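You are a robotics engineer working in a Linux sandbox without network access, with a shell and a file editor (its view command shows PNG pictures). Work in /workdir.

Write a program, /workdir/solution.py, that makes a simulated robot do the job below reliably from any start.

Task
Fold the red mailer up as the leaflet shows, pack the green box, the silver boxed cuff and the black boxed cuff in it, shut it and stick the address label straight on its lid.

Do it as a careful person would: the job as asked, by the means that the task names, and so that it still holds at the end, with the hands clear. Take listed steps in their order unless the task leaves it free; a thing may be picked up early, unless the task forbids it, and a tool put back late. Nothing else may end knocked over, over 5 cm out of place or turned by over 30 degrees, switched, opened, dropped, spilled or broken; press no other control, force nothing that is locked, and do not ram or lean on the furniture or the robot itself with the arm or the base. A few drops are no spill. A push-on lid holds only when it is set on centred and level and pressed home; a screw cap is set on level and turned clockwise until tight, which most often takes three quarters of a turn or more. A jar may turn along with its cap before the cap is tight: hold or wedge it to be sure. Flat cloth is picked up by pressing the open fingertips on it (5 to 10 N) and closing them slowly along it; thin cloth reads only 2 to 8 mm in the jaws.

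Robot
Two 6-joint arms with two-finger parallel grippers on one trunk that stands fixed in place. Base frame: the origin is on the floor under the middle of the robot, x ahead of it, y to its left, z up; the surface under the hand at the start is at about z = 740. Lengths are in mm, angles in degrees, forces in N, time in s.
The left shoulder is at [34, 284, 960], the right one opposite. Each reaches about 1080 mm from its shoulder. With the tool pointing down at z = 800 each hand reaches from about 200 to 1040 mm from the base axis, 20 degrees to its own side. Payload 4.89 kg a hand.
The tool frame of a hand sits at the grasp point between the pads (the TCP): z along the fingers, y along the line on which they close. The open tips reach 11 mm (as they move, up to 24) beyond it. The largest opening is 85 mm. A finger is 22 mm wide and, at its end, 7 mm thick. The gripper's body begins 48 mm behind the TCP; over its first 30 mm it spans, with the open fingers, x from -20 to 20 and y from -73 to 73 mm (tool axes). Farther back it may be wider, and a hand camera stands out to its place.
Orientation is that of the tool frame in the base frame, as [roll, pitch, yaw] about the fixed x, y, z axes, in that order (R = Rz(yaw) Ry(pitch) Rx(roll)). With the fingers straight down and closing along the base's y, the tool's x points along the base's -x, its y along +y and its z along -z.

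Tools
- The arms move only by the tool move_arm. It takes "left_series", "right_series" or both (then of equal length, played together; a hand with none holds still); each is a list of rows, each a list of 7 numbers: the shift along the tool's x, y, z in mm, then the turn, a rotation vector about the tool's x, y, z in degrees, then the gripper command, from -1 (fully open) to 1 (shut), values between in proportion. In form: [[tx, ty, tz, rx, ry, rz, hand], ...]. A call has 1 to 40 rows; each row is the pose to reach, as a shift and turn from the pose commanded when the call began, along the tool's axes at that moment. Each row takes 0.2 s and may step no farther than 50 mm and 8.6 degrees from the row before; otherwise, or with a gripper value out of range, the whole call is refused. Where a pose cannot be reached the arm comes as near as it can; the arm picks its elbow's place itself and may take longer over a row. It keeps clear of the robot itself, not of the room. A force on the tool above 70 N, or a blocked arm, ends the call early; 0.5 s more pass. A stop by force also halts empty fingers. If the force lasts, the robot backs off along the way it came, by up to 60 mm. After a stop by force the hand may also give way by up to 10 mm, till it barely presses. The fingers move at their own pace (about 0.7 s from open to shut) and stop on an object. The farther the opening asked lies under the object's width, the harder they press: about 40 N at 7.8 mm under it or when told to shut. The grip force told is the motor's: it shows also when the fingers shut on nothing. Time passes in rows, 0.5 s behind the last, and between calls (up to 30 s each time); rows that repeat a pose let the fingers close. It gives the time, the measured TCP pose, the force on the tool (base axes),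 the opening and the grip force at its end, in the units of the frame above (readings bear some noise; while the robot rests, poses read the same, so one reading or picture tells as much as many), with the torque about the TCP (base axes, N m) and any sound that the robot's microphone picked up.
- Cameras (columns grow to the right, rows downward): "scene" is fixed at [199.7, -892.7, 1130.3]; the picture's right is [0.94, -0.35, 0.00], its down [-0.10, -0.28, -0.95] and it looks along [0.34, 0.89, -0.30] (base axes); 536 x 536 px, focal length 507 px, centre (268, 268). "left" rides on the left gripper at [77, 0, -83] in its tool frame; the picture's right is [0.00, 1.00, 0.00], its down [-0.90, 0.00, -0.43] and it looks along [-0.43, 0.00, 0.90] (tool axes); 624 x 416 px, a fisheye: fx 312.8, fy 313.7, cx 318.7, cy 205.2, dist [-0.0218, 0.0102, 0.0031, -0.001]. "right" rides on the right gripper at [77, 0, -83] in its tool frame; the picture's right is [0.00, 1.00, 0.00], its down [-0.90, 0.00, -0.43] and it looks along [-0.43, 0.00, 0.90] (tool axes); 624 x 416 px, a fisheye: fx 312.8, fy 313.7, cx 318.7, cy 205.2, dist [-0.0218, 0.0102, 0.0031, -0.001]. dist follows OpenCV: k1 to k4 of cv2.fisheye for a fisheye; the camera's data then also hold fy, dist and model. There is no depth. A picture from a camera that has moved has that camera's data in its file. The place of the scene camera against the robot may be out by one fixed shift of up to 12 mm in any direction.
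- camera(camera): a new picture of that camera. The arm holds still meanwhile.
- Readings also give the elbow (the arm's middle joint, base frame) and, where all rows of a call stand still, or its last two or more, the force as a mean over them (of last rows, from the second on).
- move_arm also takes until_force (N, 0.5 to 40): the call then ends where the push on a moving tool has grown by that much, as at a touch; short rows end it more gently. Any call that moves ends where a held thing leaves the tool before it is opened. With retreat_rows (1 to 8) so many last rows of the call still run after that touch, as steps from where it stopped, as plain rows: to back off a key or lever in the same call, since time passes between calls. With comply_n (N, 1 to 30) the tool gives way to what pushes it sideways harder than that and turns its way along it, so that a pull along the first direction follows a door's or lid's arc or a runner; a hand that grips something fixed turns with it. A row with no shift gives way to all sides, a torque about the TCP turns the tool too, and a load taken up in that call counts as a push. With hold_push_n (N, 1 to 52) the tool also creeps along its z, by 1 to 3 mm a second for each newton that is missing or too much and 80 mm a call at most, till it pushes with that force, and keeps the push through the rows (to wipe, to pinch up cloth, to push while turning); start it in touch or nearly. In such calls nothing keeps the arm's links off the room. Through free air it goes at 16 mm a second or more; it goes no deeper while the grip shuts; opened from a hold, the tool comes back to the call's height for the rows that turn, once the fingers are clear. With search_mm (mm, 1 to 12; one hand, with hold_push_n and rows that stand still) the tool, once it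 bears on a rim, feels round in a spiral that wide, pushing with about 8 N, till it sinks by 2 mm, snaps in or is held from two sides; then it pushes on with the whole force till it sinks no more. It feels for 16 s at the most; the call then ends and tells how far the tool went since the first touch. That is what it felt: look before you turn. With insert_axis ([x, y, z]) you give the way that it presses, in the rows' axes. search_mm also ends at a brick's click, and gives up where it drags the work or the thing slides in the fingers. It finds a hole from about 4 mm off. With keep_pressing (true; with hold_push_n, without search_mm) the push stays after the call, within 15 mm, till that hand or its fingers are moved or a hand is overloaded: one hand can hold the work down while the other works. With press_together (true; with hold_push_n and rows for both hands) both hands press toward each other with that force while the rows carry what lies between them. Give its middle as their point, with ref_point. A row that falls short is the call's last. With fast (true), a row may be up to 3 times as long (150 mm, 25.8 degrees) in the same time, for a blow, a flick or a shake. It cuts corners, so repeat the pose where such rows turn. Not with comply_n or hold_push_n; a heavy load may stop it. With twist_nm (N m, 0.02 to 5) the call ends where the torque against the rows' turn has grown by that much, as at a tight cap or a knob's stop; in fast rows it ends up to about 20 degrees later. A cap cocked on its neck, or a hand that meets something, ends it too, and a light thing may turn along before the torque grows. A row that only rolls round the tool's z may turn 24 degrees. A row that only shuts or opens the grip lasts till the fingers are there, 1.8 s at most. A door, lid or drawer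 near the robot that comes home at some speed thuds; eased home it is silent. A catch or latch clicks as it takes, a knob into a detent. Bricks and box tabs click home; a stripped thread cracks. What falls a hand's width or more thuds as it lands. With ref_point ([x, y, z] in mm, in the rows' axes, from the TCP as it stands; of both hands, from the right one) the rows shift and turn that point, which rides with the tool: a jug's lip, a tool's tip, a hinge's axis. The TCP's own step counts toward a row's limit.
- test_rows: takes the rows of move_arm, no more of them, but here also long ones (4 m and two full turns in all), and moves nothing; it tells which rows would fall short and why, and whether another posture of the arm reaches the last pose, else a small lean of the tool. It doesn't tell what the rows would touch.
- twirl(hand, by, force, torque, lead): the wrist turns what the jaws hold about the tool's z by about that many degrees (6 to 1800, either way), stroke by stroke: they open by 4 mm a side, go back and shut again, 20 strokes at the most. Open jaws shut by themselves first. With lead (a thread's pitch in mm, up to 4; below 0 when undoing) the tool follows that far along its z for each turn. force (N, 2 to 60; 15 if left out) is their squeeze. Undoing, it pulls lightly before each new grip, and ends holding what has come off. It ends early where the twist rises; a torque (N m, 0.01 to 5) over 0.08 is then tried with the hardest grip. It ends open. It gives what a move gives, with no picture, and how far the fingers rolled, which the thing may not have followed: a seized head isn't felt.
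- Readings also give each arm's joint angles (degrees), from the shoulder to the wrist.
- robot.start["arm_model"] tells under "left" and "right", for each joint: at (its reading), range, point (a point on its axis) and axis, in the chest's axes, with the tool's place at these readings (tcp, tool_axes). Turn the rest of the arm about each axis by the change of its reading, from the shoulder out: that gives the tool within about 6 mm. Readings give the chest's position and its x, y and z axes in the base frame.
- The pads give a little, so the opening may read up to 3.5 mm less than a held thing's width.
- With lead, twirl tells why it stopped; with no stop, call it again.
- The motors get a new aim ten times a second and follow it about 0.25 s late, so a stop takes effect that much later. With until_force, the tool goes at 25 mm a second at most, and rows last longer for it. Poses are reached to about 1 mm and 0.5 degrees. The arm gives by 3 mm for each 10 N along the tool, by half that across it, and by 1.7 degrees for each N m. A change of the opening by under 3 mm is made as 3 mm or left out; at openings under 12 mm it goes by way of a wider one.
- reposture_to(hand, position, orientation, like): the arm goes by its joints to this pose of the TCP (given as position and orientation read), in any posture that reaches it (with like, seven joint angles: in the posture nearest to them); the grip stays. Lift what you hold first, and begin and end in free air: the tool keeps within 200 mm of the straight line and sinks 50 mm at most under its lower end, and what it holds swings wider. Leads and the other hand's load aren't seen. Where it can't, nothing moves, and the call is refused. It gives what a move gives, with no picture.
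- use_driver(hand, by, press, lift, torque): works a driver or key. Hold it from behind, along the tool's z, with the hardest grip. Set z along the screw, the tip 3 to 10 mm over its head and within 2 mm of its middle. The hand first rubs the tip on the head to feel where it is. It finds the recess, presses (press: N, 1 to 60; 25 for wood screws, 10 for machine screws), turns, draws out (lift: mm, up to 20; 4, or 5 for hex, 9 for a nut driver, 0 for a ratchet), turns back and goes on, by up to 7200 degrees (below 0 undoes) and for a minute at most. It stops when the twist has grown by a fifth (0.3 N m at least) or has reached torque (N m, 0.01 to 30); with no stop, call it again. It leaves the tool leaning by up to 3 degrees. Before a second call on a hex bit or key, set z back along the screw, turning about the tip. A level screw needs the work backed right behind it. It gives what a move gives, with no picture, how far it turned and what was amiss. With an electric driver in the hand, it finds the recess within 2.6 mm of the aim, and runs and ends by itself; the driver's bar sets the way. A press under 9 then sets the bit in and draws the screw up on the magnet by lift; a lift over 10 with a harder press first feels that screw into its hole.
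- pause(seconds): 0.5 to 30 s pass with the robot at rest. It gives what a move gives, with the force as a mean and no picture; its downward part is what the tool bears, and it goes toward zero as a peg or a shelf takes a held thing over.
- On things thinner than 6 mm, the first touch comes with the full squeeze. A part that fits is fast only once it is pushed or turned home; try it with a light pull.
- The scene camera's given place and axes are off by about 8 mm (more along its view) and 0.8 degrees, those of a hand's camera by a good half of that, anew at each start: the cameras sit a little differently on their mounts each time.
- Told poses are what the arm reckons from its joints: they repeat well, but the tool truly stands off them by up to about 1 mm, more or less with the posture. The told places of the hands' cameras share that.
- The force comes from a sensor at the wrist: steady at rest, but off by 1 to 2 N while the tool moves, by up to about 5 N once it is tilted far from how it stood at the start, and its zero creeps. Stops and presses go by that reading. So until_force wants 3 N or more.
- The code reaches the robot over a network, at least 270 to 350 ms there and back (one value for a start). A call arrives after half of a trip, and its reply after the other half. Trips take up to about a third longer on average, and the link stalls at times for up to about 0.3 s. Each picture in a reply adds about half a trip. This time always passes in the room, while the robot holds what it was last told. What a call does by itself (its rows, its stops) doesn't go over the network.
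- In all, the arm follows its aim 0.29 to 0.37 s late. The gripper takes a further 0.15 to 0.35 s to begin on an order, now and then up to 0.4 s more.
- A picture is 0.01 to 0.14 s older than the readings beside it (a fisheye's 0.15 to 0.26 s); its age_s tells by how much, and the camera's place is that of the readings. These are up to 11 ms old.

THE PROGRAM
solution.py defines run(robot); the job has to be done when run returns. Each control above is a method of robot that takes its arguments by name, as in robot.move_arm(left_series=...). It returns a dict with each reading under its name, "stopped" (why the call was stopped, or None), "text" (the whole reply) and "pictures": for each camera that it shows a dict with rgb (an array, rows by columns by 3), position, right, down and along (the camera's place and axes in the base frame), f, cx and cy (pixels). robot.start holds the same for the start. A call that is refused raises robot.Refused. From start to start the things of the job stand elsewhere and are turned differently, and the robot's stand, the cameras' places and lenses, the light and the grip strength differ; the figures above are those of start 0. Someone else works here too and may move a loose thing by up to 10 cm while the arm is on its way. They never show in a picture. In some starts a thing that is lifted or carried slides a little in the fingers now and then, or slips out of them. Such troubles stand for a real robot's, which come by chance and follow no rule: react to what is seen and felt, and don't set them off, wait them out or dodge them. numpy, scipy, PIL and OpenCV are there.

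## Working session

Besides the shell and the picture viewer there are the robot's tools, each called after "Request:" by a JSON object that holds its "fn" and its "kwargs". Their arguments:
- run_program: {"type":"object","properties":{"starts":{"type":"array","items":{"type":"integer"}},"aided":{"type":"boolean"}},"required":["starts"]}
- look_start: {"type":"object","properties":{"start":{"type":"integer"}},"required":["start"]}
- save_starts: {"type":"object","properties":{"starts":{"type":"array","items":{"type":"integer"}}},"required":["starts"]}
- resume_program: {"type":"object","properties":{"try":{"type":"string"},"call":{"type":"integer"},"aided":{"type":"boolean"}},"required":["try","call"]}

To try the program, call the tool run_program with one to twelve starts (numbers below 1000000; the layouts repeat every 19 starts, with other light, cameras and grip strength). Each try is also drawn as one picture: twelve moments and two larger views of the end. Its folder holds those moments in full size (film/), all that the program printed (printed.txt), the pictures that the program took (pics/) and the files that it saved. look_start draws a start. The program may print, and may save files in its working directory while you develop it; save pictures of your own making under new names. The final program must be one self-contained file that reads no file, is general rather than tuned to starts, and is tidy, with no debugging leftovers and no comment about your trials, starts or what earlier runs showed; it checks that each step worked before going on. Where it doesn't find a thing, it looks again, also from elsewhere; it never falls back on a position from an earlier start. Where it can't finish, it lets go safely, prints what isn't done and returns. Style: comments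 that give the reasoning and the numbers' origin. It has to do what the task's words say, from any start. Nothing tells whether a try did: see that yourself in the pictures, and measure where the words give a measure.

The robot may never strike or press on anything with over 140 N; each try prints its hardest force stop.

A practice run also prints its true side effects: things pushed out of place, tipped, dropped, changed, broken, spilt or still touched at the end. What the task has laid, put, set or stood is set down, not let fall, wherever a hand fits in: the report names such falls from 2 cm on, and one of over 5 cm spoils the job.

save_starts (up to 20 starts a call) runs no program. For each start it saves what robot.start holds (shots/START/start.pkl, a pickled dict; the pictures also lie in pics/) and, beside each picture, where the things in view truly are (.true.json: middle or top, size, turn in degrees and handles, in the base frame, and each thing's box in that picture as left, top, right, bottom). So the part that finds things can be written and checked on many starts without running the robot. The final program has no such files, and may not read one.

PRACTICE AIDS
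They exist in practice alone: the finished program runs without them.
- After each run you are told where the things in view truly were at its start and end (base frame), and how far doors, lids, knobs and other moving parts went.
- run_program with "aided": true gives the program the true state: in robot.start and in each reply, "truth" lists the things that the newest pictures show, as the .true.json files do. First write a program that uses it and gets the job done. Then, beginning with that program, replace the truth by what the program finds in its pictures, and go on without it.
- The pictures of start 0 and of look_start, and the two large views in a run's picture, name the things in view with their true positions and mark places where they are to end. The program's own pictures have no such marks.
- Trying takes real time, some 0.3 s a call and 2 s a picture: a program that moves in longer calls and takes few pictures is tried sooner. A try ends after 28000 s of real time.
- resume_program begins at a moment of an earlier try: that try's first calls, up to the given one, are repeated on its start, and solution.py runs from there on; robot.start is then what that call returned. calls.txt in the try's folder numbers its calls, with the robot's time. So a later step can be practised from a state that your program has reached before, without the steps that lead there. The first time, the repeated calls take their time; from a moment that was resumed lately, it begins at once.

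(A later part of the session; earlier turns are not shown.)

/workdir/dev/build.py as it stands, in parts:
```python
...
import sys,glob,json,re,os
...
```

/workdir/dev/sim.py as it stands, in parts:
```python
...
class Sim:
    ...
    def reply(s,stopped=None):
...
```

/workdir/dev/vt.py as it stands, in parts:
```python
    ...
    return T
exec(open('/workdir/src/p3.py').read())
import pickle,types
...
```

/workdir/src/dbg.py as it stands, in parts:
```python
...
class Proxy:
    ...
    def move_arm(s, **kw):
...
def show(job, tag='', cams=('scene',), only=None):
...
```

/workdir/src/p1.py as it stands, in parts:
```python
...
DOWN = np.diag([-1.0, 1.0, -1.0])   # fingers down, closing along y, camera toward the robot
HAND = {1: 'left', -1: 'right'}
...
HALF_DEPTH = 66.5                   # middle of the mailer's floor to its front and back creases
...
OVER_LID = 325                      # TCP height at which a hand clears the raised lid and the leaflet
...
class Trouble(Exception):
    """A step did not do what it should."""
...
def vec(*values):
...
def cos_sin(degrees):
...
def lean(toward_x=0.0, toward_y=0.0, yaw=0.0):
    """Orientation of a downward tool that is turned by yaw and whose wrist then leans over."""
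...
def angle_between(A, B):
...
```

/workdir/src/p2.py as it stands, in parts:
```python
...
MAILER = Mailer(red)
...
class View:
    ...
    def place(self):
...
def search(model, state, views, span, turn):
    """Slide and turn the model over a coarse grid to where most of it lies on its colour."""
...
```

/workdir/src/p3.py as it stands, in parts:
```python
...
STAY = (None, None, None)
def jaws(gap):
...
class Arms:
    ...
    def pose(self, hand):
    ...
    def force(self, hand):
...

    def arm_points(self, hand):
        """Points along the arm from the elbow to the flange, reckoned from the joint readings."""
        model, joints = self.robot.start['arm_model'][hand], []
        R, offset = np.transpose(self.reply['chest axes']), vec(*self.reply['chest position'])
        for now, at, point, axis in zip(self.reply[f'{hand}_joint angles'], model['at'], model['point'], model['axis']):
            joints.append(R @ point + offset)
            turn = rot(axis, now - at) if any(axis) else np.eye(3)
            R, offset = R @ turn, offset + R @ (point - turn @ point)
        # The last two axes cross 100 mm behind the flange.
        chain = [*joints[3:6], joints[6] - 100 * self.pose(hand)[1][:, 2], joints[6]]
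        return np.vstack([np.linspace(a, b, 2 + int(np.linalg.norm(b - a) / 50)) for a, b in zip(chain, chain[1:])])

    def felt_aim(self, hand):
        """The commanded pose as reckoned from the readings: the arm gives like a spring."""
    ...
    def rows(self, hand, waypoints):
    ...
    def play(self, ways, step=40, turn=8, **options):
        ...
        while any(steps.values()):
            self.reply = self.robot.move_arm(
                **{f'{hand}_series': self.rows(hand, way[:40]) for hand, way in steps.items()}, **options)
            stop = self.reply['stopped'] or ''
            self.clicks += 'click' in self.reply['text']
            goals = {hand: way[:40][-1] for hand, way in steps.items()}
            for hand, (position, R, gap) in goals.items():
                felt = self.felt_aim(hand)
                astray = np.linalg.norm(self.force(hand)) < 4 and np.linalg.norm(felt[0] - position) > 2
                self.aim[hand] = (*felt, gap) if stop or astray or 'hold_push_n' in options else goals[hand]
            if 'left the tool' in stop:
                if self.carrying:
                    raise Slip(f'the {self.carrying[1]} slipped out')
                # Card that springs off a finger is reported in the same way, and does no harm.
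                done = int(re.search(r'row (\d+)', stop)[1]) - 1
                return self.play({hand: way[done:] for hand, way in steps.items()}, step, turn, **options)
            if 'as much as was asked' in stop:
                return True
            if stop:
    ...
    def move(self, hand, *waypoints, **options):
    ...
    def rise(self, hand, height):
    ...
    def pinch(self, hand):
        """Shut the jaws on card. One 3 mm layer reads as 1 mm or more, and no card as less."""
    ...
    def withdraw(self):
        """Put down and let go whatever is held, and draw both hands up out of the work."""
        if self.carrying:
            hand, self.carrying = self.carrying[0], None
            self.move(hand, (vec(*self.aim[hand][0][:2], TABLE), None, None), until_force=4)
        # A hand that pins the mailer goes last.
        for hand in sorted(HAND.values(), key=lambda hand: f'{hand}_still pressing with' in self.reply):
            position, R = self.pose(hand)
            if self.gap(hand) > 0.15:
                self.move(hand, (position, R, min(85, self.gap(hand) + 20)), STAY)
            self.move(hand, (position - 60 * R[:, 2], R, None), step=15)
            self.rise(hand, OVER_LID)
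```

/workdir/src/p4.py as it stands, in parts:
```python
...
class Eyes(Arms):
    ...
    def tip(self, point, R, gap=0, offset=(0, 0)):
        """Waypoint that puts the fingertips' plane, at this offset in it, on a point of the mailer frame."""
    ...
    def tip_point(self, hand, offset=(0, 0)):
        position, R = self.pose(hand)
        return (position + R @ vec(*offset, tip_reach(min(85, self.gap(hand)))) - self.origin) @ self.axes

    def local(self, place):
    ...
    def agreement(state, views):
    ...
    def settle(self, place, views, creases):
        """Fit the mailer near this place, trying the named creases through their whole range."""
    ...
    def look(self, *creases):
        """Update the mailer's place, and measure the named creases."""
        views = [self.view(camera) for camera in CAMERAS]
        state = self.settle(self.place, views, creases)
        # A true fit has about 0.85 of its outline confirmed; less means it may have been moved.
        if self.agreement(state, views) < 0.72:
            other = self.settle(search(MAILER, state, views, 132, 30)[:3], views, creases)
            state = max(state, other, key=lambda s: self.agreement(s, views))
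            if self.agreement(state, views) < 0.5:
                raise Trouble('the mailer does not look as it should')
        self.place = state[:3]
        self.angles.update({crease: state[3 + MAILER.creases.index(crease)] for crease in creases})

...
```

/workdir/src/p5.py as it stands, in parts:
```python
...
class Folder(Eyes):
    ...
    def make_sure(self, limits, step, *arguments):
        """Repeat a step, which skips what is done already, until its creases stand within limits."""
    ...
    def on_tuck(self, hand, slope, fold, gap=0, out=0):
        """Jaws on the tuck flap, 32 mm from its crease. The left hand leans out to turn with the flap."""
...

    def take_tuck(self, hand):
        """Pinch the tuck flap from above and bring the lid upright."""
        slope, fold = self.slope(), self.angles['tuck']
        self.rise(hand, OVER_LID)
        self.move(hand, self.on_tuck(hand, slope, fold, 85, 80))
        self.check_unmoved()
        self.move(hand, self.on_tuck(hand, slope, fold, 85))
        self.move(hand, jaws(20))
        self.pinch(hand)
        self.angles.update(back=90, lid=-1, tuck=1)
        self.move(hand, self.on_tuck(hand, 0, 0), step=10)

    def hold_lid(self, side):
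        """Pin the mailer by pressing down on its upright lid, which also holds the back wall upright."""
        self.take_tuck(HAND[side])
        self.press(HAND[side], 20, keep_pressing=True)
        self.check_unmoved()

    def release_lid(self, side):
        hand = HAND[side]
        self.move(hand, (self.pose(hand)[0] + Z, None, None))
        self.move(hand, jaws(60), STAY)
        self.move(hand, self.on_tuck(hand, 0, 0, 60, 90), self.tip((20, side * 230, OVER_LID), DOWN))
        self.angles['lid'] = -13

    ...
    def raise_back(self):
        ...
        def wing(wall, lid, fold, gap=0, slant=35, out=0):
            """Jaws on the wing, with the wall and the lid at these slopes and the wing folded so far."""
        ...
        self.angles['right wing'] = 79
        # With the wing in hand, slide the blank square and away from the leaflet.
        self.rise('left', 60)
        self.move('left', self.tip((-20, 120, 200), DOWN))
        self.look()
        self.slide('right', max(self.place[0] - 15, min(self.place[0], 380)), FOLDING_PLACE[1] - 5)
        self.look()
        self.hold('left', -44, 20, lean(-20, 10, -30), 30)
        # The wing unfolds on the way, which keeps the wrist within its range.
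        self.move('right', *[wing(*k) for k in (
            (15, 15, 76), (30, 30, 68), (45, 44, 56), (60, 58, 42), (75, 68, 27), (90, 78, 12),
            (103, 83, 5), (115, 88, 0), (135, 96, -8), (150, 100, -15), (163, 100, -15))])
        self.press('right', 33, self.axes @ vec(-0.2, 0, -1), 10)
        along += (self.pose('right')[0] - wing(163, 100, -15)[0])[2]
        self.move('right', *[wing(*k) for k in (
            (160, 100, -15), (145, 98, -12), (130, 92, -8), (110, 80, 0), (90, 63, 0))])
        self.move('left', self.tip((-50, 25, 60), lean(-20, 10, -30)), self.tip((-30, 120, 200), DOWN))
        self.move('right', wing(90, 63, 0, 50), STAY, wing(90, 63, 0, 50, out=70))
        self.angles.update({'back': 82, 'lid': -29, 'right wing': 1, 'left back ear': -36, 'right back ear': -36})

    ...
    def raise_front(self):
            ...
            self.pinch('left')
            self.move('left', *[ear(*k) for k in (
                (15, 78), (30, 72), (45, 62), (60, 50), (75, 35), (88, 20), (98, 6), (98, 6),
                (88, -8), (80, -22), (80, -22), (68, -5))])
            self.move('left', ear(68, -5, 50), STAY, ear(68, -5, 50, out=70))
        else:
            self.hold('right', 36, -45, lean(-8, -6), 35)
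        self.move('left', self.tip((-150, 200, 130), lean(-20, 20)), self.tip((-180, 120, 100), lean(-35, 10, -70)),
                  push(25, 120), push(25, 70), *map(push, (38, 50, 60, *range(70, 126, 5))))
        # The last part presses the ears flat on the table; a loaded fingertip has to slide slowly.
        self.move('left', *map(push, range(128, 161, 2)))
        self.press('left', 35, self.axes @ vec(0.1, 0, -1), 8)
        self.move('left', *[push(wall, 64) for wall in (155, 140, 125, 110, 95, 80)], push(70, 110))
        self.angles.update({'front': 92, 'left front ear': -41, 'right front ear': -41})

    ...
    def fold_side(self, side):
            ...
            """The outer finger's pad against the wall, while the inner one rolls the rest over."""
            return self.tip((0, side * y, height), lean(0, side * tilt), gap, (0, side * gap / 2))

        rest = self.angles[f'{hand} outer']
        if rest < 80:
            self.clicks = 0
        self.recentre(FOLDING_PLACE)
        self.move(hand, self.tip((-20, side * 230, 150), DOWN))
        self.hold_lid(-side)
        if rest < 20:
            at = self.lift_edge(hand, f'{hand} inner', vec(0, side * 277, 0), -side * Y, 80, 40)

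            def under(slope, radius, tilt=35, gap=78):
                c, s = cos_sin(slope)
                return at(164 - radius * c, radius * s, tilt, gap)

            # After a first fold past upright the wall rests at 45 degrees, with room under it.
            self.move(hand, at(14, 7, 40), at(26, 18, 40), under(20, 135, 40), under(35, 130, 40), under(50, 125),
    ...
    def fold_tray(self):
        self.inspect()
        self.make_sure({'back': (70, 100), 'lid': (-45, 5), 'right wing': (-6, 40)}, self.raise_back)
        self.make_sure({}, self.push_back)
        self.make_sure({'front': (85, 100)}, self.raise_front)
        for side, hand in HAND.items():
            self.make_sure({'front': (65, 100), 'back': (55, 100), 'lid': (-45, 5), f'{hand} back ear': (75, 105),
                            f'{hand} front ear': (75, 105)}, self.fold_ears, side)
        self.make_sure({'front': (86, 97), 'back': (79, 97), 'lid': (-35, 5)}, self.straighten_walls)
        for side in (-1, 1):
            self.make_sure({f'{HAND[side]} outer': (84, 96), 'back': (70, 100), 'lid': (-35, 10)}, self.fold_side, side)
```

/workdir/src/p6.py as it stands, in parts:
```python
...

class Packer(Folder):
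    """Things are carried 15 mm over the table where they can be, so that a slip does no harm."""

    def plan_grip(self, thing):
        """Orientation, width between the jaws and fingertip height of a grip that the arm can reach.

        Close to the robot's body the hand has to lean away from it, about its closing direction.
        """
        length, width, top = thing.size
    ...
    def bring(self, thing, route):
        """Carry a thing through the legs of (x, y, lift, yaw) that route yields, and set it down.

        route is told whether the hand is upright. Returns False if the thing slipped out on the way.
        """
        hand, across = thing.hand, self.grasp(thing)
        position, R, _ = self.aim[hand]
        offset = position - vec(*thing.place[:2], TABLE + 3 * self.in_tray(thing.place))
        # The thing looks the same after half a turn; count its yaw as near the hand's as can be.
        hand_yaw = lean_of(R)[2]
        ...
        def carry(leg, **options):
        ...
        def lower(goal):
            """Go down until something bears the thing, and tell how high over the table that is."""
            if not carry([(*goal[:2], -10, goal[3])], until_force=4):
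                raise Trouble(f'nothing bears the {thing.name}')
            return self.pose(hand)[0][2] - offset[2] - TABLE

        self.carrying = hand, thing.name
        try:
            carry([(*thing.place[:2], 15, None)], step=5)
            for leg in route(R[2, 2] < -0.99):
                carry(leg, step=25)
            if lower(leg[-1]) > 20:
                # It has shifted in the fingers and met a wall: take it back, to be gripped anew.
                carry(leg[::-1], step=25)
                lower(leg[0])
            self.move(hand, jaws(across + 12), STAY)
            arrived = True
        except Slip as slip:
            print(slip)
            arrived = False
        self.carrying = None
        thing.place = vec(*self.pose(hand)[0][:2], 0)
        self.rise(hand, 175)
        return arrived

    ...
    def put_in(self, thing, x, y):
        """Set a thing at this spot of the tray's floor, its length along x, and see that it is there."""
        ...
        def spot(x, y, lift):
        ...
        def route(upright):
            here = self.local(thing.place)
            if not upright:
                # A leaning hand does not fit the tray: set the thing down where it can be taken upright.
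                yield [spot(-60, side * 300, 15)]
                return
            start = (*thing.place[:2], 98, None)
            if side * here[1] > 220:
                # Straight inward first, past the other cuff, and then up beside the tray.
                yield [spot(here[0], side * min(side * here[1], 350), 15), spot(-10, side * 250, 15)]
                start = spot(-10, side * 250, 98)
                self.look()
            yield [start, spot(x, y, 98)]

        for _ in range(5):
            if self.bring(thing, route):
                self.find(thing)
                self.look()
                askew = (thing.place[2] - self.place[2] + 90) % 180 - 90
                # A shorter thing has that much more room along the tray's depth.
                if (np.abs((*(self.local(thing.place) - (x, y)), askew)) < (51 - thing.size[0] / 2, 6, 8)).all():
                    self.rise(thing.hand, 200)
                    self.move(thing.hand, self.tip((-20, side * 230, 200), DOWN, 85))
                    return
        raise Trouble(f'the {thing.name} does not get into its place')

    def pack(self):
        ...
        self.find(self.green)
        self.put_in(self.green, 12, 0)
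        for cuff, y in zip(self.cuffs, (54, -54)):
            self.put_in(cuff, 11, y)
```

```bash
cd /workdir; awk '/== raise_front/{c++} c==1' runs/089_start8/log.txt | grep LOOK | head -4 | cut -c1-100; cat > /tmp/c.py <<'E'
job.place=vec(PLACE)
def push(wall, radius=62):
    c, s = cos_sin(wall)
    R = lean(-np.interp(wall, (120, 170), (42, 25)), np.interp(wall, (90, 150), (0, 15)), -90)
    return job.tip((-HALF_DEPTH - radius * c - 1.5 * s, 60, 1.5 + radius * s - 1.5 * c), R, 0, (0, 7))
job.aim['left']=push(110)
print(job.aim['left'][0]-job.pose('left')[0])
for k in range(4):
  for ws in ((115,120,125),(120,115,110)):
    try: job.move('left',*map(push,ws))
    except Trouble as e: print(e); print(job.reply['text']); show(job,'',('scene','left','right')); raise
    r=job.reply; print(ws,r['time_s'],r['left_position'],r['left_force'],r['right_force'],r['right_position'],r['left_joint angles'])
E
P=$(awk '/== raise_front/{c++} c==1' runs/089_start8/log.txt | grep LOOK | sed -n 3p | sed 's/.*place=\[ *\([^]]*\)\].*/\1/' | tr -s ' ' ','); echo $P; sed -i "s/PLACE/$P/" /tmp/c.py
python dev/build.py resume 089_start8 'raise_front' "$(cat /tmp/c.py)"
```

```text
LOOK t=211.8 place=[ 499.3 -170.5   -0.4] err=[ 0.3  0.5 -0.4] tilt=0 agree=0.83 seen:  | true: bw=8
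LOOK t=218.9 place=[ 500.2 -170.4   -0.4] err=[ 0.2  0.6 -0.4] tilt=0 agree=0.81 seen:  | true: bw=8
LOOK t=243.7 place=[ 499.8 -170.8   -0.5] err=[-0.2  0.2 -0.5] tilt=0 agree=0.79 seen:  | true: bw=8
LOOK t=282.2 place=[ 512.9 -170.    -4.7] err=[-0.1  0.   0.3] tilt=0 agree=0.89 seen: f=59 | true: 
499.8,-170.8,-0.5
runs/089_start8 raise_front  205.4 134
131 205.4 s move_arm

1769 lines
```

Request:
{"fn": "resume_program", "kwargs": {"try": "089_start8", "call": 169, "aided": true}}

```text
start 8: the program ran to its end; ended at 272 s after 4 calls; force stops 1, the hardest at 70 N; side effects: po mailer is still touched; po mailer front is still touched; picture: runs/094_start8/film.png
truly, at the start (base frame, mm): red mailer middle [398.0, 69.0, 741.0], turned -110.0 degrees; green box middle [373.0, 382.0, 751.0], turned 106.0 degrees; red mailer inside top [401.0, 67.0, 743.0], turned -110.0 degrees; boxed cuff middle [654.0, -167.0, 774.0], turned -14.0 degrees; boxed cuff middle [561.0, -337.0, 774.0], turned 150.0 degrees; address label middle [583.0, 359.0, 815.0], turned -103.0 degrees; label feeder middle [616.0, 352.0, 777.0], turned -103.0 degrees; red mailer left inner wall middle [478.0, 293.0, 741.0], turned to 0.0 degrees (shut 90.0, open 0.0); red mailer right lid wing middle [551.0, -127.0, 741.0], turned to 0.0 degrees (shut 90.0, open 0.0); red mailer left wall top middle [464.0, 253.0, 741.0], turned to 0.0 degrees (shut 90.0, open 0.0); red mailer left back ear middle [544.0, 165.0, 741.0], turned to 0.0 degrees (shut 90.0, open 0.0); red mailer left outer wall middle [449.0, 213.0, 741.0], turned to -0.0 degrees (shut 90.0, open 0.0); red mailer tuck flap middle [690.0, -37.0, 741.0], turned to -0.0 degrees (shut 90.0, open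 0.0); red mailer lid middle [596.0, -3.0, 741.0], turned to -0.0 degrees (shut 90.0, open 0.0); red mailer right back ear middle [448.0, -99.0, 741.0], turned to 0.0 degrees (shut 90.0, open 0.0); red mailer left lid wing middle [640.0, 121.0, 741.0], turned to 0.0 degrees (shut 90.0, open 0.0)
truly, at the end (base frame, mm): red mailer middle [510.0, -171.0, 741.0], turned -93.0 degrees; green box middle [373.0, 382.0, 751.0], turned 106.0 degrees; red mailer inside top [514.0, -171.0, 743.0], turned -93.0 degrees; boxed cuff middle [692.0, -630.0, 774.0], turned 0.0 degrees; boxed cuff middle [536.0, -630.0, 774.0], turned 180.0 degrees; address label middle [583.0, 359.0, 815.0], turned -103.0 degrees; red mailer back wall middle [583.0, -174.0, 781.0], turned to 80.7 degrees (shut 90.0, open 0.0); red mailer front wall middle [456.0, -169.0, 779.0], turned to 108.2 degrees (shut 90.0, open 0.0); red mailer left front ear middle [462.0, -29.0, 778.0], turned to -0.4 degrees (shut 90.0, open 0.0); red mailer right back ear middle [592.0, -311.0, 777.0], turned to -30.4 degrees (shut 90.0, open 0.0); red mailer right outer wall middle [503.0, -324.0, 742.0], turned to 0.0 degrees (shut 90.0, open 0.0); red mailer right front ear middle [449.0, -309.0, 778.0], turned to 0.0 degrees (shut 90.0, open 0.0); red mailer left outer wall middle [517.0, -18.0, 741.0], turned to -0.0 degrees (shut 90.0, open 0.0); red mailer lid middle [628.0, -176.0, 871.0], turned to -27.9 degrees (shut 90.0, open 0.0); red mailer right wall top middle [501.0, -367.0, 741.0], turned to -0.0 degrees (shut 90.0, open 0.0); red mailer right lid wing middle [621.0, -308.0, 873.0], turned to 3.8 degrees (shut 90.0, open 0.0)
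truly, parts that move: red mailer left inner wall turns from 90 (shut) to 0 (open) degrees: 0 at the start, 0 to 0 on the way, 0 at the end; red mailer right lid wing turns from 90 (shut) to 0 (open) degrees: 0 at the start, 0 to 3.8 on the way, 3.8 at the end; red mailer left wall top turns from 90 (shut) to 0 (open) degrees: 0 at the start, 0 to 0 on the way, 0 at the end; red mailer left back ear turns from 90 (shut) to 0 (open) degrees: 0 at the start, 0 to 0 on the way, 0 at the end; red mailer left outer wall turns from 90 (shut) to 0 (open) degrees: -0 at the start, -0 to -0 on the way, -0 at the end; red mailer tuck flap turns from 90 (shut) to 0 (open) degrees: -0 at the start, -0 to -0 on the way, -0 at the end; red mailer lid turns from 90 (shut) to 0 (open) degrees: -0 at the start, -27.9 to -0 on the way, -27.9 at the end; red mailer right back ear turns from 90 (shut) to 0 (open) degrees: 0 at the start, -30.8 to 0 on the way, -30.4 at the end
[ 1.4  0.3 -2.1]
stopped in row 3 (right hand): the force on the tool passed its limit at 70 N (the readings are from after the stop); the commanded pose is now the measured one
time_s: 270.2
left_position: [443.6, -107.8, 810.6]
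left_orientation: [138.3, 7.6, 86.8]
left_force: [-2.8, 0.9, 1.5]
left_ft_torque: [-0.06, -0.14, -0.05]
left_finger_gap: 0.0
left_finger_force: 16.3
left_joint angles: [51.4, 40.1, 0.0, 114.0, 189.1, 115.5, -47.0]
left_elbow: [224.9, 202.0, 1285.1]
right_position: [534.0, -219.3, 767.8]
right_orientation: [174.2, 7.6, 179.2]
right_force: [-2.0, -1.0, 8.9]
right_ft_torque: [0.0, 0.16, 0.02]
right_finger_gap: 0.0
right_finger_force: 15.0
right_joint angles: [5.5, 25.5, 0.0, 128.1, 161.9, 85.1, 6.2]
right_elbow: [242.1, -396.0, 1343.1]
left joints allow a turn about the tool's z of: [120.0, -220.0]
chest position: [0.2, 0.0, 959.9]
chest axes: [[1.0, 0.0001, -0.0001], [-0.0001, 1.0, -0.0002], [0.0001, 0.0002, 1.0]]
stops so far: 1, the hardest at 70 N
stopped in row 3 (right hand): the force on the tool passed its limit at 70 N (the readings are from after the stop); the commanded pose is now the measured one
 270.2 | ([510.0, -171.0, 741.0], -3.0, 0) bw=81 fw=108 l=-28 rbe=-30 rlw=4 | F [-2.8  0.9  1.5] [-2.  -1.   8.9] gap 0.0 0.0
Traceback (most recent call last):
  File "solution.py", line 1765, in run
    p.start = {'arm_model': RESUME[2], **p.start}; job = Labeller(p); restore(job, RESUME[0]); globals()['job'] = job; exec(RESUME[1], globals())
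                                                                                                                       ~~~~^^^^^^^^^^^^^^^^^^^^^^
  File "<string>", line 10, in <module>
  File "solution.py", line 628, in move
    return self.play({hand: waypoints}, **options)
           ~~~~~~~~~^^^^^^^^^^^^^^^^^^^^^^^^^^^^^^
  File "solution.py", line 617, in play
    raise Trouble(stop)
<run_path>.Trouble: stopped in row 3 (right hand): the force on the tool passed its limit at 70 N (the readings are from after the stop); the commanded pose is now the measured one

end 270.2 calls 4
```

```bash
cd /workdir; sed -i 's/^for k in range(4):/job.robot.r.pause(seconds=3)\nfor k in range(6):/; s/print(e); print(job.reply\[.text.\]);/print(e);/' /tmp/c.py; python dev/build.py resume 089_start8 'raise_front' "$(cat /tmp/c.py)"
```

```text
runs/089_start8 raise_front  205.4 134
131 205.4 s move_arm

1769 lines
```

Request:
{"fn": "resume_program", "kwargs": {"try": "089_start8", "call": 169}}

```text
start 8: the program ran to its end; ended at 276 s after 5 calls; force stops 1, the hardest at 70 N; side effects: po mailer is still touched; po mailer front is still touched; picture: runs/095_start8/film.png
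truly, at the start (base frame, mm): red mailer middle [398.0, 69.0, 741.0], turned -110.0 degrees; green box middle [373.0, 382.0, 751.0], turned 106.0 degrees; red mailer inside top [401.0, 67.0, 743.0], turned -110.0 degrees; boxed cuff middle [654.0, -167.0, 774.0], turned -14.0 degrees; boxed cuff middle [561.0, -337.0, 774.0], turned 150.0 degrees; address label middle [583.0, 359.0, 815.0], turned -103.0 degrees; label feeder middle [616.0, 352.0, 777.0], turned -103.0 degrees; red mailer left inner wall middle [478.0, 293.0, 741.0], turned to 0.0 degrees (shut 90.0, open 0.0); red mailer right lid wing middle [551.0, -127.0, 741.0], turned to 0.0 degrees (shut 90.0, open 0.0); red mailer left wall top middle [464.0, 253.0, 741.0], turned to 0.0 degrees (shut 90.0, open 0.0); red mailer left back ear middle [544.0, 165.0, 741.0], turned to 0.0 degrees (shut 90.0, open 0.0); red mailer left outer wall middle [449.0, 213.0, 741.0], turned to -0.0 degrees (shut 90.0, open 0.0); red mailer tuck flap middle [690.0, -37.0, 741.0], turned to -0.0 degrees (shut 90.0, open 0.0); red mailer lid middle [596.0, -3.0, 741.0], turned to -0.0 degrees (shut 90.0, open 0.0); red mailer right back ear middle [448.0, -99.0, 741.0], turned to 0.0 degrees (shut 90.0, open 0.0); red mailer left lid wing middle [640.0, 121.0, 741.0], turned to 0.0 degrees (shut 90.0, open 0.0)
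truly, at the end (base frame, mm): red mailer middle [509.0, -171.0, 741.0], turned -93.0 degrees; green box middle [373.0, 382.0, 751.0], turned 106.0 degrees; red mailer inside top [513.0, -171.0, 743.0], turned -93.0 degrees; boxed cuff middle [692.0, -630.0, 774.0], turned 0.0 degrees; boxed cuff middle [536.0, -630.0, 774.0], turned 180.0 degrees; address label middle [583.0, 359.0, 815.0], turned -103.0 degrees; red mailer back wall middle [582.0, -174.0, 781.0], turned to 80.7 degrees (shut 90.0, open 0.0); red mailer front wall middle [455.0, -168.0, 779.0], turned to 108.5 degrees (shut 90.0, open 0.0); red mailer left front ear middle [461.0, -28.0, 778.0], turned to -0.3 degrees (shut 90.0, open 0.0); red mailer right back ear middle [591.0, -310.0, 777.0], turned to -30.4 degrees (shut 90.0, open 0.0); red mailer right outer wall middle [503.0, -323.0, 742.0], turned to 0.0 degrees (shut 90.0, open 0.0); red mailer right front ear middle [449.0, -308.0, 778.0], turned to 0.0 degrees (shut 90.0, open 0.0); red mailer left outer wall middle [516.0, -18.0, 742.0], turned to 0.0 degrees (shut 90.0, open 0.0); red mailer lid middle [628.0, -176.0, 871.0], turned to -28.0 degrees (shut 90.0, open 0.0); red mailer right wall top middle [501.0, -366.0, 742.0], turned to -0.0 degrees (shut 90.0, open 0.0); red mailer right lid wing middle [620.0, -307.0, 873.0], turned to 3.8 degrees (shut 90.0, open 0.0)
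truly, parts that move: red mailer left inner wall turns from 90 (shut) to 0 (open) degrees: 0 at the start, 0 to 0 on the way, 0 at the end; red mailer right lid wing turns from 90 (shut) to 0 (open) degrees: 0 at the start, 0 to 3.8 on the way, 3.8 at the end; red mailer left wall top turns from 90 (shut) to 0 (open) degrees: 0 at the start, 0 to 0 on the way, 0 at the end; red mailer left back ear turns from 90 (shut) to 0 (open) degrees: 0 at the start, 0 to 0 on the way, 0 at the end; red mailer left outer wall turns from 90 (shut) to 0 (open) degrees: -0 at the start, -0 to -0 on the way, 0 at the end; red mailer tuck flap turns from 90 (shut) to 0 (open) degrees: -0 at the start, -0 to -0 on the way, -0 at the end; red mailer lid turns from 90 (shut) to 0 (open) degrees: -0 at the start, -28 to -0 on the way, -28 at the end; red mailer right back ear turns from 90 (shut) to 0 (open) degrees: 0 at the start, -30.8 to 0 on the way, -30.4 at the end
[ 1.4  0.3 -2.1]
stopped in row 3 (right hand): the force on the tool passed its limit at 70 N (the readings are from after the stop); the commanded pose is now the measured one
 274.1 | None  | F [-2.2  0.8  0.9] [-0.1  0.   3.6] gap 0.0 0.0
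Traceback (most recent call last):
  File "solution.py", line 1765, in run
    p.start = {'arm_model': RESUME[2], **p.start}; job = Labeller(p); restore(job, RESUME[0]); globals()['job'] = job; exec(RESUME[1], globals())
                                                                                                                       ~~~~^^^^^^^^^^^^^^^^^^^^^^
  File "<string>", line 11, in <module>
  File "solution.py", line 628, in move
    return self.play({hand: waypoints}, **options)
           ~~~~~~~~~^^^^^^^^^^^^^^^^^^^^^^^^^^^^^^
  File "solution.py", line 617, in play
    raise Trouble(stop)
<run_path>.Trouble: stopped in row 3 (right hand): the force on the tool passed its limit at 70 N (the readings are from after the stop); the commanded pose is now the measured one

end 274.1 calls 4
```

```bash
cd /workdir; cat > /tmp/c.py <<'E'
job.place=vec(499.8,-170.8,-0.5)
def push(wall, radius=62):
    c, s = cos_sin(wall)
    R = lean(-np.interp(wall, (120, 170), (42, 25)), np.interp(wall, (90, 150), (0, 15)), -90)
    return job.tip((-HALF_DEPTH - radius * c - 1.5 * s, 60, 1.5 + radius * s - 1.5 * c), R, 0, (0, 7))
job.aim['left']=push(110)
def go(*ws):
    r=job.robot.move_arm(left_series=job.rows('left',[push(w) for w in ws])); job.reply=r; job.aim['left']=push(ws[-1])
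    print(ws,r['left_position'],r['left_force'],r['right_force'],r['right_position'],r['right_ft_torque'],r['stopped'])
    if r['stopped']: raise Trouble('x')
for w in (111,112,113,114,115,116,117,118,119,120): go(w)
show(job,'',('scene','left','right'))
go(115,110); go(115); go(120); go(125); go(120,115,110); go(115,120); go(115,110); go(115,120,125)
E
python dev/build.py resume 089_start8 'raise_front' "$(cat /tmp/c.py)"
```

```text
runs/089_start8 raise_front  205.4 134
131 205.4 s move_arm

1769 lines
```

Request:
{"fn": "resume_program", "kwargs": {"try": "089_start8", "call": 169, "aided": true}}

```text
start 8: the program ran to its end; ended at 291 s after 21 calls; force stops 0; side effects: po mailer is still touched; po mailer front is still touched; picture: runs/096_start8/film.png
truly, at the start (base frame, mm): red mailer middle [398.0, 69.0, 741.0], turned -110.0 degrees; green box middle [373.0, 382.0, 751.0], turned 106.0 degrees; red mailer inside top [401.0, 67.0, 743.0], turned -110.0 degrees; boxed cuff middle [654.0, -167.0, 774.0], turned -14.0 degrees; boxed cuff middle [561.0, -337.0, 774.0], turned 150.0 degrees; address label middle [583.0, 359.0, 815.0], turned -103.0 degrees; label feeder middle [616.0, 352.0, 777.0], turned -103.0 degrees; red mailer left inner wall middle [478.0, 293.0, 741.0], turned to 0.0 degrees (shut 90.0, open 0.0); red mailer right lid wing middle [551.0, -127.0, 741.0], turned to 0.0 degrees (shut 90.0, open 0.0); red mailer left wall top middle [464.0, 253.0, 741.0], turned to 0.0 degrees (shut 90.0, open 0.0); red mailer left back ear middle [544.0, 165.0, 741.0], turned to 0.0 degrees (shut 90.0, open 0.0); red mailer left outer wall middle [449.0, 213.0, 741.0], turned to -0.0 degrees (shut 90.0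, open 0.0); red mailer tuck flap middle [690.0, -37.0, 741.0], turned to -0.0 degrees (shut 90.0, open 0.0); red mailer lid middle [596.0, -3.0, 741.0], turned to -0.0 degrees (shut 90.0, open 0.0); red mailer right back ear middle [448.0, -99.0, 741.0], turned to 0.0 degrees (shut 90.0, open 0.0); red mailer left lid wing middle [640.0, 121.0, 741.0], turned to 0.0 degrees (shut 90.0, open 0.0)
truly, at the end (base frame, mm): red mailer middle [501.0, -170.0, 741.0], turned -91.0 degrees; green box middle [373.0, 382.0, 751.0], turned 106.0 degrees; boxed cuff middle [692.0, -630.0, 774.0], turned 0.0 degrees; boxed cuff middle [536.0, -630.0, 774.0], turned 180.0 degrees; address label middle [583.0, 359.0, 815.0], turned -103.0 degrees; red mailer back wall middle [574.0, -171.0, 781.0], turned to 80.8 degrees (shut 90.0, open 0.0); red mailer front wall middle [455.0, -170.0, 775.0], turned to 121.4 degrees (shut 90.0, open 0.0); red mailer left front ear middle [457.0, -30.0, 774.0], turned to 1.4 degrees (shut 90.0, open 0.0); red mailer right back ear middle [588.0, -307.0, 777.0], turned to -30.8 degrees (shut 90.0, open 0.0); red mailer right outer wall middle [500.0, -323.0, 742.0], turned to 0.0 degrees (shut 90.0, open 0.0); red mailer right front ear middle [453.0, -310.0, 774.0], turned to 0.0 degrees (shut 90.0, open 0.0); red mailer left outer wall middle [503.0, -17.0, 741.0], turned to -0.0 degrees (shut 90.0, open 0.0); red mailer lid middle [619.0, -172.0, 871.0], turned to -27.9 degrees (shut 90.0, open 0.0); red mailer right wall top middle [499.0, -366.0, 742.0], turned to -0.0 degrees (shut 90.0, open 0.0); red mailer right lid wing middle [617.0, -304.0, 873.0], turned to 3.9 degrees (shut 90.0, open 0.0); red mailer left wall top middle [503.0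, 25.0, 741.0], turned to 0.0 degrees (shut 90.0, open 0.0)
truly, parts that move: red mailer left inner wall turns from 90 (shut) to 0 (open) degrees: 0 at the start, 0 to 0 on the way, 0 at the end; red mailer right lid wing turns from 90 (shut) to 0 (open) degrees: 0 at the start, 0 to 3.9 on the way, 3.9 at the end; red mailer left wall top turns from 90 (shut) to 0 (open) degrees: 0 at the start, 0 to 0 on the way, 0 at the end; red mailer left back ear turns from 90 (shut) to 0 (open) degrees: 0 at the start, 0 to 0 on the way, 0 at the end; red mailer left outer wall turns from 90 (shut) to 0 (open) degrees: -0 at the start, -0 to -0 on the way, -0 at the end; red mailer tuck flap turns from 90 (shut) to 0 (open) degrees: -0 at the start, -0 to -0 on the way, -0 at the end; red mailer lid turns from 90 (shut) to 0 (open) degrees: -0 at the start, -27.9 to -0 on the way, -27.9 at the end; red mailer right back ear turns from 90 (shut) to 0 (open) degrees: 0 at the start, -30.8 to 0 on the way, -30.8 at the end
(111,) [431.9, -108.3, 814.6] [-3.9, -0.5, 1.7] [-4.6, -0.9, 35.3] [533.2, -218.9, 767.1] [0.07, 0.37, 0.02] None
(112,) [432.9, -108.2, 813.9] [-3.8, 1.4, 1.5] [-4.4, -1.3, 35.0] [533.2, -218.9, 767.1] [0.09, 0.35, 0.03] None
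(113,) [433.9, -108.6, 813.6] [-3.3, -1.0, 1.5] [-4.1, -0.9, 34.7] [533.3, -218.9, 767.1] [0.1, 0.36, 0.01] None
(114,) [434.6, -108.3, 813.4] [-4.3, -1.5, 0.8] [-4.4, -0.9, 35.5] [533.3, -218.9, 767.1] [0.07, 0.38, 0.01] None
(115,) [435.4, -108.2, 812.8] [-4.0, 0.9, 1.7] [-4.3, -0.8, 34.5] [533.3, -218.9, 767.1] [0.07, 0.33, 0.0] None
(116,) [436.5, -108.3, 812.1] [-3.2, 0.7, 2.4] [-4.3, -1.0, 35.1] [533.3, -218.9, 767.1] [0.08, 0.37, 0.03] None
(117,) [437.9, -108.0, 812.1] [-4.2, 0.5, 0.9] [-3.8, -1.2, 34.3] [533.3, -218.8, 767.1] [0.11, 0.36, 0.03] None
(118,) [438.6, -107.7, 811.5] [-4.6, 0.7, 0.4] [-4.1, -0.9, 34.8] [533.3, -218.8, 767.1] [0.07, 0.34, 0.03] None
(119,) [440.4, -107.8, 810.8] [-3.2, 1.6, 2.0] [-4.1, -1.1, 34.9] [533.3, -218.8, 767.1] [0.12, 0.39, 0.04] None
(120,) [441.2, -107.2, 810.0] [-3.7, 1.1, 1.2] [-3.8, -1.1, 34.8] [533.3, -218.8, 767.1] [0.06, 0.35, 0.03] None
 279.5 | ([501.0, -170.0, 741.0], -1.0, 0) bw=81 fw=117 lfe=2 l=-28 rbe=-31 rlw=4 | F [-3.7  1.1  1.2] [-3.8 -1.1 34.8] gap 0.0 0.0
(115, 110) [431.3, -108.0, 814.1] [-2.8, 0.0, -1.2] [-3.9, -1.2, 34.6] [533.4, -218.8, 767.1] [0.07, 0.35, 0.03] None
(115,) [436.1, -107.8, 812.9] [-3.2, 0.2, 1.3] [-3.9, -1.0, 35.1] [533.4, -218.8, 767.1] [0.08, 0.36, 0.04] None
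(120,) [440.4, -107.7, 810.4] [-3.8, -0.4, 1.3] [-3.9, -0.9, 34.8] [533.4, -218.8, 767.1] [0.07, 0.36, 0.02] None
(125,) [445.5, -107.4, 808.6] [-3.4, -0.8, 2.2] [-3.7, -0.9, 34.6] [533.4, -218.8, 767.1] [0.07, 0.35, 0.02] None
(120, 115, 110) [431.4, -108.0, 814.2] [-2.7, 0.3, -0.9] [-3.4, -1.0, 34.5] [533.4, -218.8, 767.1] [0.11, 0.35, 0.04] None
(115, 120) [440.7, -107.1, 810.3] [-3.0, 1.5, 1.6] [-4.2, -1.3, 35.3] [533.4, -218.8, 767.1] [0.07, 0.32, 0.02] None
(115, 110) [431.3, -107.9, 813.6] [-2.6, 0.7, -0.8] [-3.9, -1.2, 34.8] [533.4, -218.8, 767.1] [0.1, 0.36, 0.03] None
(115, 120, 125) [445.5, -107.4, 808.4] [-3.2, 0.9, 1.8] [-3.9, -0.9, 34.8] [533.4, -218.8, 767.1] [0.09, 0.37, 0.03] None
end 291.2 calls 21
```

```bash
cd /workdir; cat dev/ed.py; sed -n 118,142p src/p5.py; cp -r src src_bak_096; python - <<'E'
import sys; sys.path.insert(0,'dev')
def sub(f,a,b):
    t=open(f).read(); assert t.count(a)==1,(f,a,t.count(a)); open(f,'w').write(t.replace(a,b))
# arms
sub('src/p3.py',"""                astray = np.linalg.norm(self.force(hand)) < 4 and np.linalg.norm(felt[0] - position) > 2
                self.aim[hand] = (*felt, gap) if stop or astray or 'hold_push_n' in options else goals[hand]
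""","""                # Where the arm falls short with nothing in its way, the robot counts from where it got to.
                astray = np.linalg.norm(self.force(hand)) < 4 and (
                    np.linalg.norm(felt[0] - position) > 2 or angle_between(felt[1], R) > 2.5)
                self.aim[hand] = (*felt, gap) if stop or astray or 'hold_push_n' in options else goals[hand]
            for hand in filter(self.pressing, HAND.values()):
                self.aim[hand] = (*self.felt_aim(hand), self.aim[hand][2])
""")
sub('src/p3.py',"""    def arm_points(self""","""    def pressing(self, hand):
        return f'{hand}_still pressing with' in self.reply

    def arm_points(self""")
sub('src/p3.py',"key=lambda hand: f'{hand}_still pressing with' in self.reply","key=self.pressing")
# eyes
sub('src/p4.py',"""        if self.agreement(state, views) < 0.72:
            other = self.settle(search(MAILER, state, views, 132, 30)[:3], views, creases)
            state = max(state, other, key=lambda s: self.agreement(s, views))
            if self.agreement(state, views) < 0.5:
                raise Trouble('the mailer does not look as it should')
""","""        for enough, span in ((0.72, 132), (0.5, 264)):
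            if self.agreement(state, views) < enough:
                other = self.settle(search(MAILER, state, views, span, 30)[:3], views, creases)
                state = max(state, other, key=lambda s: self.agreement(s, views))
        if self.agreement(state, views) < 0.5:
            raise Trouble('the mailer does not look as it should')
""")
# folding
sub('src/p5.py','''    def take_tuck(self, hand):
        """Pinch the tuck flap from above and bring the lid upright."""''','''    def take_tuck(self, hand, back=0):
        """Pinch the tuck flap from above and bring it upright, with the lid leaning back so far."""''')
sub('src/p5.py',"""        self.angles.update(back=90, lid=-1, tuck=1)
        self.move(hand, self.on_tuck(hand, 0, 0), step=10)
""","""        self.angles.update(back=90, lid=-1 - back, tuck=1 + back)
        self.move(hand, self.on_tuck(hand, -back, back), step=10)
""")
sub('src/p5.py',"""    def hold_lid(self, side):""","""    def hold_lid(self, side, back=0):""")
sub('src/p5.py',"""        self.take_tuck(HAND[side])
""","""        self.take_tuck(HAND[side], back)
""")
sub('src/p5.py',"""        self.move(hand, self.on_tuck(hand, 0, 0, 60, 90), self.tip((20, side * 230, OVER_LID), DOWN))
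""","""        position, R = self.pose(hand)
        self.move(hand, (position - 90 * R[:, 2], R, None), self.tip((20, side * 230, OVER_LID), DOWN))
""")
sub('src/p5.py',"""        self.hold_lid(-side)
        if rest < 20:""","""        # Leaning back, the lid cannot buckle at its hinge, and its wing is clear of the rising wall.
        self.hold_lid(-side, 4)
        if rest < 20:""")
sub('src/p5.py',"""        # The wing unfolds on the way, which keeps the wrist within its range.
""","""        self.move('right', jaws(16), STAY, wing(0, 0, 80, 16))
        self.pinch('right')
        # The wing unfolds on the way, which keeps the wrist within its range, and ends a little bent back.
""")
sub('src/p5.py',"(135, 96, -8), (150, 100, -15), (163, 100, -15))])","(135, 96, -8), (150, 100, -16), (163, 100, -21))])")
sub('src/p5.py',"wing(163, 100, -15)[0])[2]","wing(163, 100, -21)[0])[2]")
sub('src/p5.py',"(160, 100, -15), (145, 98, -12), (130, 92, -8), (110, 80, 0), (90, 63, 0))])","(160, 100, -21), (145, 98, -15), (130, 92, -9), (110, 80, -3), (90, 63, -3))])")
sub('src/p5.py',"wing(90, 63, 0, 50), STAY, wing(90, 63, 0, 50, out=70))","wing(90, 63, -3, 50), STAY, wing(90, 63, -3, 50, out=70))")
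sub('src/p5.py',"'right wing': 1, 'left back ear'","'right wing': -3, 'left back ear'")
sub('src/p5.py',"'right wing': (-6, 40)","'right wing': (-15, 40)")
sub('src/p5.py',"""*map(push, (38, 50, 60, *range(70, 126, 5))))
        # The last part presses the ears flat on the table; a loaded fingertip has to slide slowly.
        self.move('left', *map(push, range(128, 161, 2)))
""","""*map(push, (38, 50, 60, 65, 70)))
        # A loaded fingertip has to slide slowly, or it catches. The last part presses the ears flat.
        self.move('left', *map(push, np.arange(71.5, 161, 1.5)))
""")
# packing
sub('src/p6.py',"""                carry(leg, step=25)
            if lower(leg[-1]) > 20:
                # It has shifted in the fingers and met a wall: take it back, to be gripped anew.
                carry(leg[::-1], step=25)
                lower(leg[0])
""","""                carry(leg, step=25)
                height = lower(leg[-1])
                if height > 45:
                    # It has come down on a wall: take it back.
                    carry(leg[::-1], step=25)
                    lower(leg[0])
                if height > 6:
                    # It has slid in the fingers, and goes no farther without a new grip.
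                    break
""")
sub('src/p6.py',"Carry a thing through the legs of (x, y, lift, yaw) that route yields, and set it down.","Carry a thing through the legs of (x, y, lift, yaw) that route yields, setting it down after each.")
sub('src/p6.py',"start = (*thing.place[:2], 98, None)","start = (*thing.place[:2], OVER_WALL, None)")
sub('src/p6.py',"start = spot(-10, side * 250, 98)","start = spot(-10, side * 250, OVER_WALL)")
sub('src/p6.py',"yield [start, spot(x, y, 98)]\n\n","""yield [start, spot(x, y, OVER_WALL)]

        self.move(HAND[-side], self.tip((-20, -side * 230, 200), DOWN, 85))
""")
sub('src/p6.py',"""                    self.rise(thing.hand, 200)
                    self.move(thing.hand, self.tip((-20, side * 230, 200), DOWN, 85))
""","")
sub('src/p6.py',"self.put_in(self.green, 12, 0)","self.make_sure({}, self.put_in, self.green, 12, 0)")
sub('src/p6.py',"self.put_in(cuff, 11, y)","self.make_sure({}, self.put_in, cuff, 11, y)")
sub('src/p6.py',"class Packer(Folder):","""OVER_WALL = 112                     # the walls' 82 mm, and as much as a thing can slide while it is held


class Packer(Folder):""")
E
sed -i '/^_n in ()/d' src/dbg.py; python dev/build.py dbg
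```

```text
import re
class Ed:
    def __init__(s,f): s.f=f; s.t=open(f).read()
    def sub(s,a,b):
        assert s.t.count(a)==1,(a,s.t.count(a)); s.t=s.t.replace(a,b); s.save()
    def method(s,name,text):
        m=re.search(r'    def '+name+r'\(.*?(?=\n    def |\n\S|\Z)',s.t,re.S); s.t=s.t[:m.start()]+text.strip('\n')+s.t[m.end():]; s.save()
    def save(s): open(s.f,'w').write(s.t)
        def at(height, gap=40):
            return self.tip((-HALF_DEPTH, -35, height), lean(yaw=90), gap)

        for _ in range(3):
            if np.linalg.norm(self.place[:2] - goal) < 10 and abs(self.place[2]) < 2.5:
                return
            self.move('right', at(180), at(95))
            self.check_unmoved()
            if not self.move('right', at(54), until_force=4):
                self.move('right', at(54, 16), step=3)
                self.pinch('right')
                self.slide('right', *goal)
                self.move('right', at(54), STAY)
            self.inspect()
        raise Trouble('the mailer does not come to its place')

    def lift_edge(self, hand, crease, edge, inward, radius, arc=45):
        """Get a finger under a flat panel: push its pad against the cut edge and swing up in an arc.

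        Returns the function that puts that fingertip at (distance in from the edge, height, tilt).
        """
        upright = frame(-Z, inward)
        if upright[0, 0] > 0:
            upright = frame(-Z, -inward)
        outer = -np.sign(inward @ upright[:, 1]) / 2
1787 lines
```

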